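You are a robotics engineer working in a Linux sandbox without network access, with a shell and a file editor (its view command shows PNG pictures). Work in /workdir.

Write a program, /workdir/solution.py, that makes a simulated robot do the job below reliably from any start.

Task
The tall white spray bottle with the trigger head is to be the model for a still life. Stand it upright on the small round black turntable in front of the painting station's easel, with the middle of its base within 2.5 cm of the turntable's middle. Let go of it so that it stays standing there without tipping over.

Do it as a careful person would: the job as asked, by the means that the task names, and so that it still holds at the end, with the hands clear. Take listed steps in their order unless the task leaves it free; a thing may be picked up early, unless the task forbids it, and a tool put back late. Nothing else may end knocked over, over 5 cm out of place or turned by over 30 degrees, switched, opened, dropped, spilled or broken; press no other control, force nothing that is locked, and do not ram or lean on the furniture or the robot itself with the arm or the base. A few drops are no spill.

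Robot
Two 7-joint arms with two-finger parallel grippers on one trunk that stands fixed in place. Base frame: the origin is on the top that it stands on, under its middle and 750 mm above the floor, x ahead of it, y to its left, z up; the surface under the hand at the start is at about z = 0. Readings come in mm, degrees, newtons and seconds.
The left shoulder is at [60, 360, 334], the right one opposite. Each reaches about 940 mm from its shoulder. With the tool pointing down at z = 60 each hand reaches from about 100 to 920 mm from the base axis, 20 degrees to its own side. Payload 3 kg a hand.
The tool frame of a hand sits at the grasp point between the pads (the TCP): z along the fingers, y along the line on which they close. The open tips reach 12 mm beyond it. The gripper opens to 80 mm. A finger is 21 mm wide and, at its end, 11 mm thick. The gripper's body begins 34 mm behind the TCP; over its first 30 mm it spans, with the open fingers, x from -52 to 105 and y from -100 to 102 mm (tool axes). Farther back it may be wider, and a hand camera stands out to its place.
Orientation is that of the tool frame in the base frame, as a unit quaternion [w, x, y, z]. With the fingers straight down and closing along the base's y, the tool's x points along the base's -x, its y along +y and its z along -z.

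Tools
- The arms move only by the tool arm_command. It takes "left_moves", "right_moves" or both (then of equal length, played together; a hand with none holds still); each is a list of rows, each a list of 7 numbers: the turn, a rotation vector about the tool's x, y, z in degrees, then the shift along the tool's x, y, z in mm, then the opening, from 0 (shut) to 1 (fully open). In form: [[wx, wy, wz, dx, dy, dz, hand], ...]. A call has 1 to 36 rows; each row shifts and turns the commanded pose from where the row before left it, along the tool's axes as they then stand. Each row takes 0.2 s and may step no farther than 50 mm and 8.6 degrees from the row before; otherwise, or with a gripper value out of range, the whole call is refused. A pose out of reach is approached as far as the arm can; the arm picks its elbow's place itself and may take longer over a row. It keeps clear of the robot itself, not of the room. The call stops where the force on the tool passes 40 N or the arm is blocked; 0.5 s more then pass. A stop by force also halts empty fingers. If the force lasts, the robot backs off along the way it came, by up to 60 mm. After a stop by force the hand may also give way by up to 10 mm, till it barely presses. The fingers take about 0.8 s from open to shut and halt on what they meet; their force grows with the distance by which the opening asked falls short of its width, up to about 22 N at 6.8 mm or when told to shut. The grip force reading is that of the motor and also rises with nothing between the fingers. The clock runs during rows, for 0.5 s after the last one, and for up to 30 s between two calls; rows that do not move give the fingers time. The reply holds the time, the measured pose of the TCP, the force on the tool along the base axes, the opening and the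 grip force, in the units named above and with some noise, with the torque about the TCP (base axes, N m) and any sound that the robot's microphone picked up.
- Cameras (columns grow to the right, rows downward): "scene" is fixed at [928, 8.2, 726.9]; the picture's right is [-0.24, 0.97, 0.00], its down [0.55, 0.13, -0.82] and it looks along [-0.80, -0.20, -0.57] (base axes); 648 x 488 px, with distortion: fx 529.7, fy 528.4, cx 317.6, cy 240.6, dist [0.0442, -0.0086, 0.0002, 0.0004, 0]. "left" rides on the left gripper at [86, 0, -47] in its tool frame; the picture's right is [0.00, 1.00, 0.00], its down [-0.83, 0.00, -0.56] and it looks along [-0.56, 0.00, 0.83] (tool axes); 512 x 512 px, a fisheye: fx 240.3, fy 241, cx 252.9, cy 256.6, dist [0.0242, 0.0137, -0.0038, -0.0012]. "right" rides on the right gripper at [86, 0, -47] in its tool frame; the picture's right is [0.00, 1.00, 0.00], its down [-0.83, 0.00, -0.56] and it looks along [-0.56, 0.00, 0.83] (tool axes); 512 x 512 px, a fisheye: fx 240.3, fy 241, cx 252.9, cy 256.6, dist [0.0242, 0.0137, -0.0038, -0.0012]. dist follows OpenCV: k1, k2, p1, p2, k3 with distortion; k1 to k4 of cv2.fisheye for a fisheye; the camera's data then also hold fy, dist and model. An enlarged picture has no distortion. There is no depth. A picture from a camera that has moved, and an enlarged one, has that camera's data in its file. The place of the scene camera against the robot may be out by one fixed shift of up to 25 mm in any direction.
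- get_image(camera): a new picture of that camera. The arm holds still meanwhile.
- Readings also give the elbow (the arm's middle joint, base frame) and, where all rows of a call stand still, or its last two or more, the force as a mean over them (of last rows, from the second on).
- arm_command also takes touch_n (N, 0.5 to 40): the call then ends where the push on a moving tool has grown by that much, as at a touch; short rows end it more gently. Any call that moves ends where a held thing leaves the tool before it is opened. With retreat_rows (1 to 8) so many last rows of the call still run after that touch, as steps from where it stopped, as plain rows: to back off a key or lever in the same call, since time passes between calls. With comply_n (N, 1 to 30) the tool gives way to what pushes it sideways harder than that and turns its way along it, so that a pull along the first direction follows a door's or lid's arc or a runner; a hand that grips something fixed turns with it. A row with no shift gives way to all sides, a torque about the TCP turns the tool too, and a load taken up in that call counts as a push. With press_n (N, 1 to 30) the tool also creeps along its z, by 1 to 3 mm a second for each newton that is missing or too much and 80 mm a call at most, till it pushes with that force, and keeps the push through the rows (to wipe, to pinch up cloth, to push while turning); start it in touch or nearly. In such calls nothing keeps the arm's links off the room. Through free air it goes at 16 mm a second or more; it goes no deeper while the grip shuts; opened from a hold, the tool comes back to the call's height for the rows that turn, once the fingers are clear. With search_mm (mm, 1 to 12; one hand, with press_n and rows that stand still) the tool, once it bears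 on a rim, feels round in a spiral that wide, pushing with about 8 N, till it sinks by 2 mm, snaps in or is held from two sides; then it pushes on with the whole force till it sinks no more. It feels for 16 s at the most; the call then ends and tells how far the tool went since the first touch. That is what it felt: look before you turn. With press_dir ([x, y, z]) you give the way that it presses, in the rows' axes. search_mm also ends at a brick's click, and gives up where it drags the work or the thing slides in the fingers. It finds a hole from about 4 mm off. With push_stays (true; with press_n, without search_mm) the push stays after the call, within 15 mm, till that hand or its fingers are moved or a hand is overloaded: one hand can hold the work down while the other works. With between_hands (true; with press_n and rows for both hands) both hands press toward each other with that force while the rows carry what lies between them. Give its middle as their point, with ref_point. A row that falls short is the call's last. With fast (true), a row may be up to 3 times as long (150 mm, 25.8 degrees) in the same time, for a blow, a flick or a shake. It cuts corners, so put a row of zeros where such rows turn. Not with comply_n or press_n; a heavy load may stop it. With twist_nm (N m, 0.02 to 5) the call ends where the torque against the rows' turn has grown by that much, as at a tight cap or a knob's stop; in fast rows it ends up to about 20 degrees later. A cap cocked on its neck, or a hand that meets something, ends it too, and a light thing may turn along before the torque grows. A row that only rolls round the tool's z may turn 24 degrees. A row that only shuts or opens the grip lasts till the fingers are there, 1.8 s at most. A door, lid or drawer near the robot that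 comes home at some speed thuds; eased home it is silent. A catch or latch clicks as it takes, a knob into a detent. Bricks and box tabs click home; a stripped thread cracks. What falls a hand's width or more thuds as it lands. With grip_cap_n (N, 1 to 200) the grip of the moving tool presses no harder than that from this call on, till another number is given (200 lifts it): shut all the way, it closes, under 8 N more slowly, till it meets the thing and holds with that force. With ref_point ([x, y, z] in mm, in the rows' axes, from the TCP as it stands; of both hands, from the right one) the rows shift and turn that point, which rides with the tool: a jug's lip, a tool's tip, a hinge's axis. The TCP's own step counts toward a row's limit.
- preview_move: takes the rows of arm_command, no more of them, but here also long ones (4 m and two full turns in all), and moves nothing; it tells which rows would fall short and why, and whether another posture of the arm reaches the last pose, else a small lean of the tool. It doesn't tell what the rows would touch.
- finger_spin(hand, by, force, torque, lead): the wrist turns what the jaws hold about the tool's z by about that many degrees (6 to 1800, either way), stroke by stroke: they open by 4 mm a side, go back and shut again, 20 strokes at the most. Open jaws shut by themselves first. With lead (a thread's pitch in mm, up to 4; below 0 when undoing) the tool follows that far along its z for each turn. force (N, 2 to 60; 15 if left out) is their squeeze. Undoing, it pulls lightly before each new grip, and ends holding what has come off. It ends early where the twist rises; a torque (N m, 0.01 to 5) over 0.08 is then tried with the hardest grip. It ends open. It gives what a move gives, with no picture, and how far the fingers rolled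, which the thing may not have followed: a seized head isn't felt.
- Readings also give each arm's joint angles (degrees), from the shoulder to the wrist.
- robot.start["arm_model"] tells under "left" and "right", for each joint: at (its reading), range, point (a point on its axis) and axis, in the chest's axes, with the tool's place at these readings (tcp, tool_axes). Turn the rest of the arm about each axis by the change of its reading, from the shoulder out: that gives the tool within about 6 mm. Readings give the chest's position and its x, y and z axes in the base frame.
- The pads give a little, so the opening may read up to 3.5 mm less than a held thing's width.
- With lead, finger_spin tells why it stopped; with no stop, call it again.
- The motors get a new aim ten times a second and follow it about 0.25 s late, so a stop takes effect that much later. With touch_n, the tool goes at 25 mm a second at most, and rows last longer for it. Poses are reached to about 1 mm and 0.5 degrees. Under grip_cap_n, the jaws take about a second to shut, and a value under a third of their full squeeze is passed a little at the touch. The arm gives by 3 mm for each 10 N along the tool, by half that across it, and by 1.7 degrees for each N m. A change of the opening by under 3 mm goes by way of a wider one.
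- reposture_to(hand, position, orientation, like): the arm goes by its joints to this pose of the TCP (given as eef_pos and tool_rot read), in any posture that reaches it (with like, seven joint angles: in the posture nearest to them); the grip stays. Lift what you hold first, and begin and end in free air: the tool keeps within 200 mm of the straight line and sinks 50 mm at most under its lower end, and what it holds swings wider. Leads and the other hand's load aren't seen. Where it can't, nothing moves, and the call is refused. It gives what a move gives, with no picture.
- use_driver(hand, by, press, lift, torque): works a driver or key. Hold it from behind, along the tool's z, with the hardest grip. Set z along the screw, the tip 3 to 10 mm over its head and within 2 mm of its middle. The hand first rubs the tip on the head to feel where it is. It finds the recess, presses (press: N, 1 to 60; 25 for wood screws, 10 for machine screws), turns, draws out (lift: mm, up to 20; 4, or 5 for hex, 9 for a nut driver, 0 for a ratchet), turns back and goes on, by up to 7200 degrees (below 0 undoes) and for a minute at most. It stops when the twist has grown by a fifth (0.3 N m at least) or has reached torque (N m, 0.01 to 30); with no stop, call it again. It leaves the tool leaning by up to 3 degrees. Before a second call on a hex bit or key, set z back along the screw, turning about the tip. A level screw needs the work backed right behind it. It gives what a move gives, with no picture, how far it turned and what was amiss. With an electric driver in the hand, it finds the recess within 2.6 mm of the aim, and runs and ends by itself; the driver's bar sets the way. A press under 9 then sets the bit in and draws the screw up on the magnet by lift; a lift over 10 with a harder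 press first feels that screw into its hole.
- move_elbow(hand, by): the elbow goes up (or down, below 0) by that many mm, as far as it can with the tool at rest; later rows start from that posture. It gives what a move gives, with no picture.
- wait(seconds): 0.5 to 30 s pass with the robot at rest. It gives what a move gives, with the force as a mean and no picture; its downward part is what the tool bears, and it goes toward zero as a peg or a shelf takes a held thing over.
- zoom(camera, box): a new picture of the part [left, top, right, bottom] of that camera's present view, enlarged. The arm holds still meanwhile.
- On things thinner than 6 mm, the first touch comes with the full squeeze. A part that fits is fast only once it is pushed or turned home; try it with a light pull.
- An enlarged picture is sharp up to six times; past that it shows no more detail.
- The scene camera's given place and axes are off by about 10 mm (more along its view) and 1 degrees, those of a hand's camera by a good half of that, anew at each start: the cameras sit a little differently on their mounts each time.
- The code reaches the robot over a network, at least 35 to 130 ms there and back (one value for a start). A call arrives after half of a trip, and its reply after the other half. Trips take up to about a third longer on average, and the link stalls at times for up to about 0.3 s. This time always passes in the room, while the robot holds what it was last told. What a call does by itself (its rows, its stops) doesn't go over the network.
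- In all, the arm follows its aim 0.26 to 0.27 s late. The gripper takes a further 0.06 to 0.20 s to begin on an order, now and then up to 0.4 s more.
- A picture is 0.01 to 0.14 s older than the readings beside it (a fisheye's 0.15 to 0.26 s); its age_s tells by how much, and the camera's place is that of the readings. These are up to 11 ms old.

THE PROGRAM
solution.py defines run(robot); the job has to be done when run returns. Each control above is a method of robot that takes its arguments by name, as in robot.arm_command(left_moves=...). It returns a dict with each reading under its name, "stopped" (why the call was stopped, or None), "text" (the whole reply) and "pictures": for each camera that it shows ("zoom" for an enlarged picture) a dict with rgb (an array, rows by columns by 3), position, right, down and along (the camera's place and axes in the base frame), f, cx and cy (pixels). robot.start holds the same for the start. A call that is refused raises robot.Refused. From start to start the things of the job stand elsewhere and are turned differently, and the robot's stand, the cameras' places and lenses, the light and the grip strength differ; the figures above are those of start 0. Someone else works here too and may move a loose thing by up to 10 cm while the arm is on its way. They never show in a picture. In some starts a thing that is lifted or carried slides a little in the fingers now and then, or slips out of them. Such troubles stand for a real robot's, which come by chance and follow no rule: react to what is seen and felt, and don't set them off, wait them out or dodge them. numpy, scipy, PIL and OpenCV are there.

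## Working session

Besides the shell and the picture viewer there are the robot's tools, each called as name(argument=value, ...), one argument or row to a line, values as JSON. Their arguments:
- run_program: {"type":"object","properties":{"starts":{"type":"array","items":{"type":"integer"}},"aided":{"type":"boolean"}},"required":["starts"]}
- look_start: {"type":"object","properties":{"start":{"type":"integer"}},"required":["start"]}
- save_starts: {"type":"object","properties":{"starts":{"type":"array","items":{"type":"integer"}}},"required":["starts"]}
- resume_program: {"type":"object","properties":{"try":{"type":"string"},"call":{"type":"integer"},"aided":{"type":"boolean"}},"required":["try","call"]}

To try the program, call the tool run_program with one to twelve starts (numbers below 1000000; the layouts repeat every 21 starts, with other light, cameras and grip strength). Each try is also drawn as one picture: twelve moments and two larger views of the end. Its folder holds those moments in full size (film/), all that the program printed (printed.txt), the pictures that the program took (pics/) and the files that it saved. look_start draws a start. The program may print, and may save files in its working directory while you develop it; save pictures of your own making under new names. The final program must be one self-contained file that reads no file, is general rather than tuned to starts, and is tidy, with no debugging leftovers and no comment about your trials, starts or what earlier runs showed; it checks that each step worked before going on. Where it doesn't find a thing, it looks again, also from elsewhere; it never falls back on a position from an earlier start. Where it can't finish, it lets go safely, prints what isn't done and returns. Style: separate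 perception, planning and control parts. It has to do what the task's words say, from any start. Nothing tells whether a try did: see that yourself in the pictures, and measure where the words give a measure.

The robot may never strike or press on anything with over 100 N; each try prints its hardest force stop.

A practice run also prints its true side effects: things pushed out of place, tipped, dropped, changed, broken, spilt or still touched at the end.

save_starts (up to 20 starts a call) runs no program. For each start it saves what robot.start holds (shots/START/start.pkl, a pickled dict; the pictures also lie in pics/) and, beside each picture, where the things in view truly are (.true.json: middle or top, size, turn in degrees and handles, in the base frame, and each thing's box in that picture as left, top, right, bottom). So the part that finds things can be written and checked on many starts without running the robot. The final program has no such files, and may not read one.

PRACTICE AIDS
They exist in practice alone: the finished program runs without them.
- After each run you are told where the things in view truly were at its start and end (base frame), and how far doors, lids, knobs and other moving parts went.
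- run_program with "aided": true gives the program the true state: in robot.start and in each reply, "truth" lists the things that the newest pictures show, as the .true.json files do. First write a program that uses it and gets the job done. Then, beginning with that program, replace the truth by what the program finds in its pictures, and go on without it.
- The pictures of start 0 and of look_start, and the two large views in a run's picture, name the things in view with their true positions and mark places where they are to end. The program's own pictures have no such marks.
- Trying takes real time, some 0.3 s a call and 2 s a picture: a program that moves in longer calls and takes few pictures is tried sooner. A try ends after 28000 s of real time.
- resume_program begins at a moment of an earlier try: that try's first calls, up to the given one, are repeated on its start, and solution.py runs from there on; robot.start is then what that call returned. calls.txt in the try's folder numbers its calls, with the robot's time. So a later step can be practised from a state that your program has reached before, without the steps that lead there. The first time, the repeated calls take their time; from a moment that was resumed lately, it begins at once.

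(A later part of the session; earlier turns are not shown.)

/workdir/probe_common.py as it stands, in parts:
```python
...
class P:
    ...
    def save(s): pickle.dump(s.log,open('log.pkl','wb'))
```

run_program(
  starts=[221,222,223,224,225,226,227,228,229,230],
)

```text
start 221: the program ran to its end; ended at 257 s after 189 calls; force stops 0; side effects: none; picture: runs/036_start221/film.png
truly, at the start (base frame, mm): spray bottle middle [-19.0, -190.0, 135.0], turned -90.0 degrees; turntable top [436.0, 118.0, 65.0], turned -90.0 degrees; black selector knob middle [694.0, -39.0, 320.0], turned to 160.0 degrees (shut 0.0, open 280.0); canvas panel middle [627.0, 71.0, 220.0], turned -105.0 degrees; white jog knob middle [655.0, -25.0, 118.0], turned to -0.0 degrees (shut -90.0, open 90.0); red start button middle [682.0, -40.0, 111.0], slid to -0.0 (shut 0.0, open 3.0); painting station middle [544.0, 42.0, 182.0], turned -105.0 degrees; paint brush middle [577.0, -177.0, 3.0], turned 18.0 degrees; rinse glass middle [385.0, -74.0, 29.0], turned -105.0 degrees; black turntable middle [436.0, 118.0, 63.0], turned to -0.0 degrees (shut 0.0, open 360.0)
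truly, at the end (base frame, mm): spray bottle middle [436.0, 116.0, 200.0], turned 19.0 degrees; turntable top [436.0, 118.0, 65.0], turned -91.0 degrees; spray bottle trigger middle [402.0, 104.0, 290.0], turned to -0.0 degrees (shut 0.0, open 20.0)
truly, parts that move: black selector knob turns from 0 (shut) to 280 (open) degrees: 160 at the start, 160 to 160 on the way, 160 at the end; white jog knob turns from -90 (shut) to 90 (open) degrees: -0 at the start, -0 to -0 on the way, -0 at the end; red start button slides from 0 (shut) to 3 (open) mm: -0 at the start, -0 to -0 on the way, -0 at the end; black turntable turns from 0 (shut) to 360 (open) degrees: -0 at the start, -0.5 to -0 on the way, -0.5 at the end; spray bottle trigger turns from 0 (shut) to 20 (open) degrees: -0 at the start, -0 to -0 on the way, -0 at the end
Done: the spray bottle stands in the middle of the turntable.

start 222: the program ran to its end; ended at 162 s after 124 calls; force stops 0; side effects: none; picture: runs/036_start222/film.png
truly, at the start (base frame, mm): spray bottle middle [172.0, -139.0, 135.0], turned -90.0 degrees; turntable top [436.0, 118.0, 65.0], turned -90.0 degrees; black selector knob middle [694.0, -39.0, 320.0], turned to 160.0 degrees (shut 0.0, open 280.0); canvas panel middle [627.0, 71.0, 220.0], turned -105.0 degrees; white jog knob middle [655.0, -25.0, 118.0], turned to -0.0 degrees (shut -90.0, open 90.0); red start button middle [682.0, -40.0, 111.0], slid to -0.0 (shut 0.0, open 3.0); paint brush middle [577.0, -177.0, 3.0], turned 18.0 degrees; painting station middle [544.0, 42.0, 182.0], turned -105.0 degrees; rinse glass middle [385.0, -74.0, 29.0], turned -105.0 degrees; black turntable middle [436.0, 118.0, 63.0], turned to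 -0.0 degrees (shut 0.0, open 360.0); spray bottle trigger middle [172.0, -102.0, 225.0], turned to -0.0 degrees (shut 0.0, open 20.0)
truly, at the end (base frame, mm): spray bottle middle [437.0, 118.0, 200.0], turned -169.0 degrees; turntable top [436.0, 118.0, 65.0], turned -88.0 degrees; spray bottle trigger middle [473.0, 125.0, 290.0], turned to -0.0 degrees (shut 0.0, open 20.0)
truly, parts that move: black selector knob turns from 0 (shut) to 280 (open) degrees: 160 at the start, 160 to 160 on the way, 160 at the end; white jog knob turns from -90 (shut) to 90 (open) degrees: -0 at the start, -0 to -0 on the way, -0 at the end; red start button slides from 0 (shut) to 3 (open) mm: -0 at the start, -0 to -0 on the way, -0 at the end; black turntable turns from 0 (shut) to 360 (open) degrees: -0 at the start, -0 to 1.7 on the way, 1.7 at the end; spray bottle trigger turns from 0 (shut) to 20 (open) degrees: -0 at the start, -0 to -0 on the way, -0 at the end
Done: the spray bottle stands in the middle of the turntable.

start 223: the program ran to its end; ended at 217 s after 156 calls; force stops 0; side effects: none; picture: runs/036_start223/film.png
truly, at the start (base frame, mm): spray bottle middle [83.0, -176.0, 135.0], turned -90.0 degrees; turntable top [436.0, 168.0, 65.0], turned -90.0 degrees; canvas panel middle [627.0, 121.0, 220.0], turned -105.0 degrees; black selector knob middle [694.0, 11.0, 320.0], turned to 160.0 degrees (shut 0.0, open 280.0); painting station middle [544.0, 92.0, 182.0], turned -105.0 degrees; white jog knob middle [655.0, 25.0, 118.0], turned to -0.0 degrees (shut -90.0, open 90.0); red start button middle [682.0, 10.0, 111.0], slid to -0.0 (shut 0.0, open 3.0); black turntable middle [436.0, 168.0, 63.0], turned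 to -0.0 degrees (shut 0.0, open 360.0); paint brush middle [577.0, -127.0, 3.0], turned 18.0 degrees; rinse glass middle [385.0, -24.0, 29.0], turned -105.0 degrees
truly, at the end (base frame, mm): spray bottle middle [434.0, 169.0, 200.0], turned -12.0 degrees; turntable top [436.0, 168.0, 65.0], turned -90.0 degrees; spray bottle trigger middle [398.0, 176.0, 290.0], turned to -0.0 degrees (shut 0.0, open 20.0)
truly, parts that move: black selector knob turns from 0 (shut) to 280 (open) degrees: 160 at the start, 160 to 160 on the way, 160 at the end; white jog knob turns from -90 (shut) to 90 (open) degrees: -0 at the start, -0 to -0 on the way, -0 at the end; red start button slides from 0 (shut) to 3 (open) mm: -0 at the start, -0 to -0 on the way, -0 at the end; black turntable turns from 0 (shut) to 360 (open) degrees: -0 at the start, -0.3 to -0 on the way, -0.3 at the end; spray bottle trigger turns from 0 (shut) to 20 (open) degrees: -0 at the start, -0 to -0 on the way, -0 at the end
Done: the spray bottle stands in the middle of the turntable.

start 224: the program ran to its end; ended at 232 s after 167 calls; force stops 0; side effects: none; picture: runs/036_start224/film.png
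truly, at the start (base frame, mm): spray bottle middle [-109.0, -79.0, 135.0], turned -90.0 degrees; turntable top [386.0, 118.0, 65.0], turned -90.0 degrees; canvas panel middle [577.0, 71.0, 220.0], turned -105.0 degrees; painting station middle [494.0, 42.0, 182.0], turned -105.0 degrees; red start button middle [632.0, -40.0, 111.0], slid to -0.0 (shut 0.0, open 3.0); black turntable middle [386.0, 118.0, 63.0], turned to -0.0 degrees (shut 0.0, open 360.0); rinse glass middle [335.0, -74.0, 29.0], turned -105.0 degrees
truly, at the end (base frame, mm): spray bottle middle [388.0, 118.0, 200.0], turned 139.0 degrees; turntable top [386.0, 118.0, 65.0], turned -90.0 degrees; spray bottle trigger middle [415.0, 95.0, 290.0], turned to -0.0 degrees (shut 0.0, open 20.0)
truly, parts that move: red start button slides from 0 (shut) to 3 (open) mm: -0 at the start, -0 to -0 on the way, -0 at the end; black turntable turns from 0 (shut) to 360 (open) degrees: -0 at the start, -0.1 to -0 on the way, -0.1 at the end; spray bottle trigger turns from 0 (shut) to 20 (open) degrees: -0 at the start, -0 to -0 on the way, -0 at the end
Done: the spray bottle stands in the middle of the turntable.

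start 225: the program ran to its end; ended at 249 s after 193 calls; force stops 0; side effects: none; picture: runs/036_start225/film.png
truly, at the start (base frame, mm): spray bottle middle [41.0, -183.0, 135.0], turned -90.0 degrees; turntable top [436.0, -182.0, 65.0], turned -90.0 degrees; canvas panel middle [627.0, -229.0, 220.0], turned -105.0 degrees; black selector knob middle [694.0, -339.0, 320.0], turned to 160.0 degrees (shut 0.0, open 280.0); painting station middle [544.0, -258.0, 182.0], turned -105.0 degrees; black turntable middle [436.0, -182.0, 63.0], turned to -0.0 degrees (shut 0.0, open 360.0); rinse glass middle [385.0, -374.0, 29.0], turned -105.0 degrees; paint brush middle [577.0, -477.0, 3.0], turned 18.0 degrees
truly, at the end (base frame, mm): spray bottle middle [432.0, -179.0, 200.0], turned -17.0 degrees; turntable top [436.0, -182.0, 65.0], turned -90.0 degrees; spray bottle trigger middle [397.0, -168.0, 290.0], turned to -0.0 degrees (shut 0.0, open 20.0)
truly, parts that move: black selector knob turns from 0 (shut) to 280 (open) degrees: 160 at the start, 160 to 160 on the way, 160 at the end; black turntable turns from 0 (shut) to 360 (open) degrees: -0 at the start, -0 to -0 on the way, -0 at the end; spray bottle trigger turns from 0 (shut) to 20 (open) degrees: -0 at the start, -0 to -0 on the way, -0 at the end; red start button slides from 0 (shut) to 3 (open) mm: -0 at the start, -0 to -0 on the way, -0 at the end
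Done: the spray bottle stands in the middle of the turntable.

start 226: the program ran to its end; ended at 157 s after 110 calls; force stops 0; side effects: none; picture: runs/036_start226/film.png
truly, at the start (base frame, mm): spray bottle middle [110.0, -89.0, 135.0], turned -90.0 degrees; turntable top [436.0, 118.0, 65.0], turned -90.0 degrees; black selector knob middle [694.0, -39.0, 320.0], turned to 160.0 degrees (shut 0.0, open 280.0); canvas panel middle [627.0, 71.0, 220.0], turned -105.0 degrees; painting station middle [544.0, 42.0, 182.0], turned -105.0 degrees; white jog knob middle [655.0, -25.0, 118.0], turned to -0.0 degrees (shut -90.0, open 90.0); red start button middle [682.0, -40.0, 111.0], slid to -0.0 (shut 0.0, open 3.0); black turntable middle [436.0, 118.0, 63.0], turned to -0.0 degrees (shut 0.0, open 360.0); paint brush middle [577.0, -177.0, 3.0], turned 18.0 degrees
truly, at the end (base frame, mm): spray bottle middle [433.0, 120.0, 200.0], turned -1.0 degrees; turntable top [436.0, 118.0, 65.0], turned -89.0 degrees; spray bottle trigger middle [396.0, 121.0, 290.0], turned to -0.0 degrees (shut 0.0, open 20.0)
truly, parts that move: black selector knob turns from 0 (shut) to 280 (open) degrees: 160 at the start, 160 to 160 on the way, 160 at the end; white jog knob turns from -90 (shut) to 90 (open) degrees: -0 at the start, -0 to -0 on the way, -0 at the end; red start button slides from 0 (shut) to 3 (open) mm: -0 at the start, -0 to -0 on the way, -0 at the end; black turntable turns from 0 (shut) to 360 (open) degrees: -0 at the start, -0 to 1.5 on the way, 1.4 at the end; spray bottle trigger turns from 0 (shut) to 20 (open) degrees: -0 at the start, -0 to -0 on the way, -0 at the end
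Done: the spray bottle stands in the middle of the turntable.

start 227: the program ran to its end; ended at 160 s after 113 calls; force stops 0; side effects: none; picture: runs/036_start227/film.png
truly, at the start (base frame, mm): spray bottle middle [131.0, -33.0, 135.0], turned -90.0 degrees; turntable top [386.0, 118.0, 65.0], turned -90.0 degrees; black selector knob middle [644.0, -39.0, 320.0], turned to 160.0 degrees (shut 0.0, open 280.0); canvas panel middle [577.0, 71.0, 220.0], turned -105.0 degrees; white jog knob middle [605.0, -25.0, 118.0], turned to -0.0 degrees (shut -90.0, open 90.0); red start button middle [632.0, -40.0, 111.0], slid to -0.0 (shut 0.0, open 3.0); painting station middle [494.0, 42.0, 182.0], turned -105.0 degrees; paint brush middle [527.0, -177.0, 3.0], turned 18.0 degrees; rinse glass middle [335.0, -74.0, 29.0], turned -105.0 degrees; black turntable middle [386.0, 118.0, 63.0], turned to -0.0 degrees (shut 0.0, open 360.0); spray bottle trigger middle [131.0, 4.0, 225.0], turned to -0.0 degrees (shut 0.0, open 20.0)
truly, at the end (base frame, mm): spray bottle middle [383.0, 119.0, 200.0], turned 0.0 degrees; turntable top [386.0, 118.0, 65.0], turned -90.0 degrees; spray bottle trigger middle [347.0, 120.0, 290.0], turned to -0.0 degrees (shut 0.0, open 20.0)
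truly, parts that move: black selector knob turns from 0 (shut) to 280 (open) degrees: 160 at the start, 160 to 160 on the way, 160 at the end; white jog knob turns from -90 (shut) to 90 (open) degrees: -0 at the start, -0 to -0 on the way, -0 at the end; red start button slides from 0 (shut) to 3 (open) mm: -0 at the start, -0 to -0 on the way, -0 at the end; black turntable turns from 0 (shut) to 360 (open) degrees: -0 at the start, -0.3 to -0 on the way, -0.3 at the end; spray bottle trigger turns from 0 (shut) to 20 (open) degrees: -0 at the start, -0 to -0 on the way, -0 at the end
Done: the spray bottle stands in the middle of the turntable.

start 228: the program ran to its end; ended at 158 s after 122 calls; force stops 0; side effects: none; picture: runs/036_start228/film.png
truly, at the start (base frame, mm): spray bottle middle [109.0, -44.0, 135.0], turned -90.0 degrees; turntable top [436.0, 118.0, 65.0], turned -90.0 degrees; black selector knob middle [694.0, -39.0, 320.0], turned to 160.0 degrees (shut 0.0, open 280.0); canvas panel middle [627.0, 71.0, 220.0], turned -105.0 degrees; mode switch middle [667.0, -33.0, 162.0], turned to 22.0 degrees (shut -22.0, open 22.0); white jog knob middle [655.0, -25.0, 118.0], turned to -0.0 degrees (shut -90.0, open 90.0); red start button middle [682.0, -40.0, 111.0], slid to -0.0 (shut 0.0, open 3.0); motor power switch middle [657.0, -24.0, 97.0], slid to 5.0 (shut 0.0, open 5.0); painting station middle [544.0, 42.0, 182.0], turned -105.0 degrees; black turntable middle [436.0, 118.0, 63.0], turned to -0.0 degrees (shut 0.0, open 360.0); paint brush middle [577.0, -177.0, 3.0], turned 18.0 degrees
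truly, at the end (base frame, mm): spray bottle middle [437.0, 117.0, 200.0], turned -163.0 degrees; turntable top [436.0, 118.0, 65.0], turned -90.0 degrees; spray bottle trigger middle [472.0, 128.0, 290.0], turned to -0.0 degrees (shut 0.0, open 20.0)
truly, parts that move: black selector knob turns from 0 (shut) to 280 (open) degrees: 160 at the start, 160 to 160 on the way, 160 at the end; mode switch turns from -22 (shut) to 22 (open) degrees: 22 at the start, 22 to 22 on the way, 22 at the end; white jog knob turns from -90 (shut) to 90 (open) degrees: -0 at the start, -0 to -0 on the way, 0 at the end; red start button slides from 0 (shut) to 3 (open) mm: -0 at the start, -0 to -0 on the way, -0 at the end; motor power switch slides from 0 (shut) to 5 (open) mm: 5 at the start, 5 to 5 on the way, 5 at the end; black turntable turns from 0 (shut) to 360 (open) degrees: -0 at the start, -0 to 0.2 on the way, 0.2 at the end; spray bottle trigger turns from 0 (shut) to 20 (open) degrees: -0 at the start, -0 to -0 on the way, -0 at the end
Done: the spray bottle stands in the middle of the turntable.

start 229: the program ran to its end; ended at 170 s after 128 calls; force stops 0; side effects: none; picture: runs/036_start229/film.png
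truly, at the start (base frame, mm): spray bottle middle [247.0, -319.0, 135.0], turned -90.0 degrees; turntable top [436.0, 118.0, 65.0], turned -90.0 degrees; canvas panel middle [627.0, 71.0, 220.0], turned -105.0 degrees; black selector knob middle [694.0, -39.0, 320.0], turned to 160.0 degrees (shut 0.0, open 280.0); painting station middle [544.0, 42.0, 182.0], turned -105.0 degrees; white jog knob middle [655.0, -25.0, 118.0], turned to -0.0 degrees (shut -90.0, open 90.0); red start button middle [682.0, -40.0, 111.0], slid to -0.0 (shut 0.0, open 3.0); black turntable middle [436.0, 118.0, 63.0], turned to -0.0 degrees (shut 0.0, open 360.0); spray bottle trigger middle [247.0, -283.0, 225.0], turned to -0.0 degrees (shut 0.0, open 20.0); mixing cup middle [600.0, -600.0, 26.0], turned -90.0 degrees; blue lid middle [745.0, -600.0, 59.0], turned -102.0 degrees
truly, at the end (base frame, mm): spray bottle middle [436.0, 118.0, 200.0], turned -171.0 degrees; turntable top [436.0, 118.0, 65.0], turned -88.0 degrees; spray bottle trigger middle [473.0, 124.0, 290.0], turned to -0.0 degrees (shut 0.0, open 20.0)
truly, parts that move: black selector knob turns from 0 (shut) to 280 (open) degrees: 160 at the start, 160 to 160 on the way, 160 at the end; white jog knob turns from -90 (shut) to 90 (open) degrees: -0 at the start, -0 to -0 on the way, -0 at the end; red start button slides from 0 (shut) to 3 (open) mm: -0 at the start, -0 to -0 on the way, -0 at the end; black turntable turns from 0 (shut) to 360 (open) degrees: -0 at the start, -0 to 2.4 on the way, 2.4 at the end; spray bottle trigger turns from 0 (shut) to 20 (open) degrees: -0 at the start, -0 to -0 on the way, -0 at the end
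Done: the spray bottle stands in the middle of the turntable.

start 230: the program ran to its end; ended at 163 s after 120 calls; force stops 0; side effects: none; picture: runs/036_start230/film.png
truly, at the start (base frame, mm): spray bottle middle [170.0, 11.0, 135.0], turned -90.0 degrees; turntable top [436.0, 118.0, 65.0], turned -90.0 degrees; black selector knob middle [694.0, -39.0, 320.0], turned to 160.0 degrees (shut 0.0, open 280.0); canvas panel middle [627.0, 71.0, 220.0], turned -105.0 degrees; white jog knob middle [655.0, -25.0, 118.0], turned to -0.0 degrees (shut -90.0, open 90.0); red start button middle [682.0, -40.0, 111.0], slid to -0.0 (shut 0.0, open 3.0); painting station middle [544.0, 42.0, 182.0], turned -105.0 degrees; paint brush middle [577.0, -177.0, 3.0], turned 18.0 degrees; rinse glass middle [385.0, -74.0, 29.0], turned -105.0 degrees; black turntable middle [436.0, 118.0, 63.0], turned to -0.0 degrees (shut 0.0, open 360.0); spray bottle trigger middle [170.0, 48.0, 225.0], turned to -0.0 degrees (shut 0.0, open 20.0)
truly, at the end (base frame, mm): spray bottle middle [434.0, 121.0, 200.0], turned 6.0 degrees; turntable top [436.0, 118.0, 65.0], turned -90.0 degrees; spray bottle trigger middle [397.0, 117.0, 290.0], turned to -0.0 degrees (shut 0.0, open 20.0)
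truly, parts that move: black selector knob turns from 0 (shut) to 280 (open) degrees: 160 at the start, 160 to 160 on the way, 160 at the end; white jog knob turns from -90 (shut) to 90 (open) degrees: -0 at the start, -0 to -0 on the way, -0 at the end; red start button slides from 0 (shut) to 3 (open) mm: -0 at the start, -0 to -0 on the way, -0 at the end; black turntable turns from 0 (shut) to 360 (open) degrees: -0 at the start, -0 to -0 on the way, 0 at the end; spray bottle trigger turns from 0 (shut) to 20 (open) degrees: -0 at the start, -0 to -0 on the way, -0 at the end
Done: the spray bottle stands in the middle of the turntable.
```

```bash
cd /workdir && md5sum solution.py runs/035_start210/solution.py runs/036_start230/solution.py && ls runs/036_start230/film && python - <<'EOF'
import glob,re
from PIL import Image, ImageDraw
runs=sorted(glob.glob('runs/03[56]_start*'))
sheet=Image.new('RGB',(7*270,3*205))
for i,r in enumerate(runs):
    im=Image.open(r+'/film.png').convert('RGB').crop((54,600,586,1000)).resize((270,203))
    ImageDraw.Draw(im).text((4,4),r[-3:],fill=(255,0,0)); sheet.paste(im,(i%7*270,i//7*205))
    calls=[l.split() for l in open(r+'/calls.txt')]
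    seq=''.join({'arm_command':'a','get_image':'i','preview_move':'p'}.get(c[3],'?') for c in calls)
    print(r[-3:],'carries begun:',len(re.findall(r'iiaaaaap+a',seq)),'| closings:',len(re.findall(r'iiaaaaa',seq)),'|',open(r+'/printed.txt').read().strip()[:40])
sheet.save('tmp/ends.png')
EOF
```

```text
c6ca4be72864e62fed273dd69b21752c  solution.py
c6ca4be72864e62fed273dd69b21752c  runs/035_start210/solution.py
c6ca4be72864e62fed273dd69b21752c  runs/036_start230/solution.py
00_0s.png
01_13s.png
02_25s.png
03_38s.png
04_51s.png
05_63s.png
06_94s.png
07_105s.png
08_120s.png
09_136s.png
10_154s.png
11_163s.png
210 carries begun: 1 | closings: 1 | Done: the spray bottle stands in the mid
211 carries begun: 2 | closings: 2 | Done: the spray bottle stands in the mid
212 carries begun: 1 | closings: 1 | Done: the spray bottle stands in the mid
213 carries begun: 1 | closings: 1 | Done: the spray bottle stands in the mid
214 carries begun: 2 | closings: 2 | Done: the spray bottle stands in the mid
215 carries begun: 1 | closings: 1 | Done: the spray bottle stands in the mid
216 carries begun: 1 | closings: 1 | Done: the spray bottle stands in the mid
217 carries begun: 1 | closings: 1 | Done: the spray bottle stands in the mid
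218 carries begun: 1 | closings: 1 | Done: the spray bottle stands in the mid
219 carries begun: 1 | closings: 1 | Done: the spray bottle stands in the mid
220 carries begun: 1 | closings: 1 | Done: the spray bottle stands in the mid
221 carries begun: 2 | closings: 2 | Done: the spray bottle stands in the mid
222 carries begun: 1 | closings: 1 | Done: the spray bottle stands in the mid
223 carries begun: 2 | closings: 2 | Done: the spray bottle stands in the mid
224 carries begun: 2 | closings: 2 | Done: the spray bottle stands in the mid
225 carries begun: 2 | closings: 2 | Done: the spray bottle stands in the mid
226 carries begun: 1 | closings: 1 | Done: the spray bottle stands in the mid
227 carries begun: 1 | closings: 1 | Done: the spray bottle stands in the mid
228 carries begun: 1 | closings: 1 | Done: the spray bottle stands in the mid
229 carries begun: 1 | closings: 1 | Done: the spray bottle stands in the mid
230 carries begun: 1 | closings: 1 | Done: the spray bottle stands in the mid
```

View /workdir/tmp/ends.png

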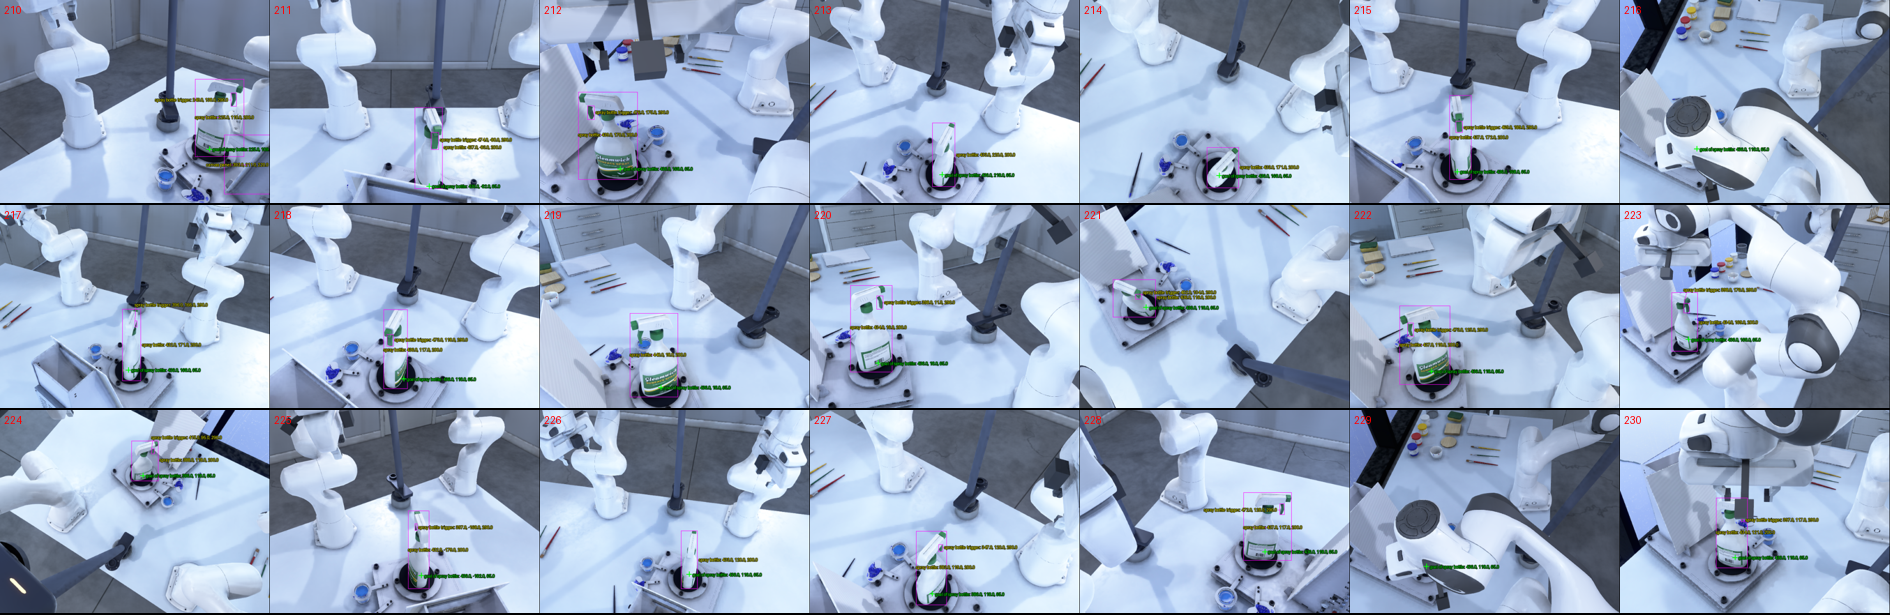

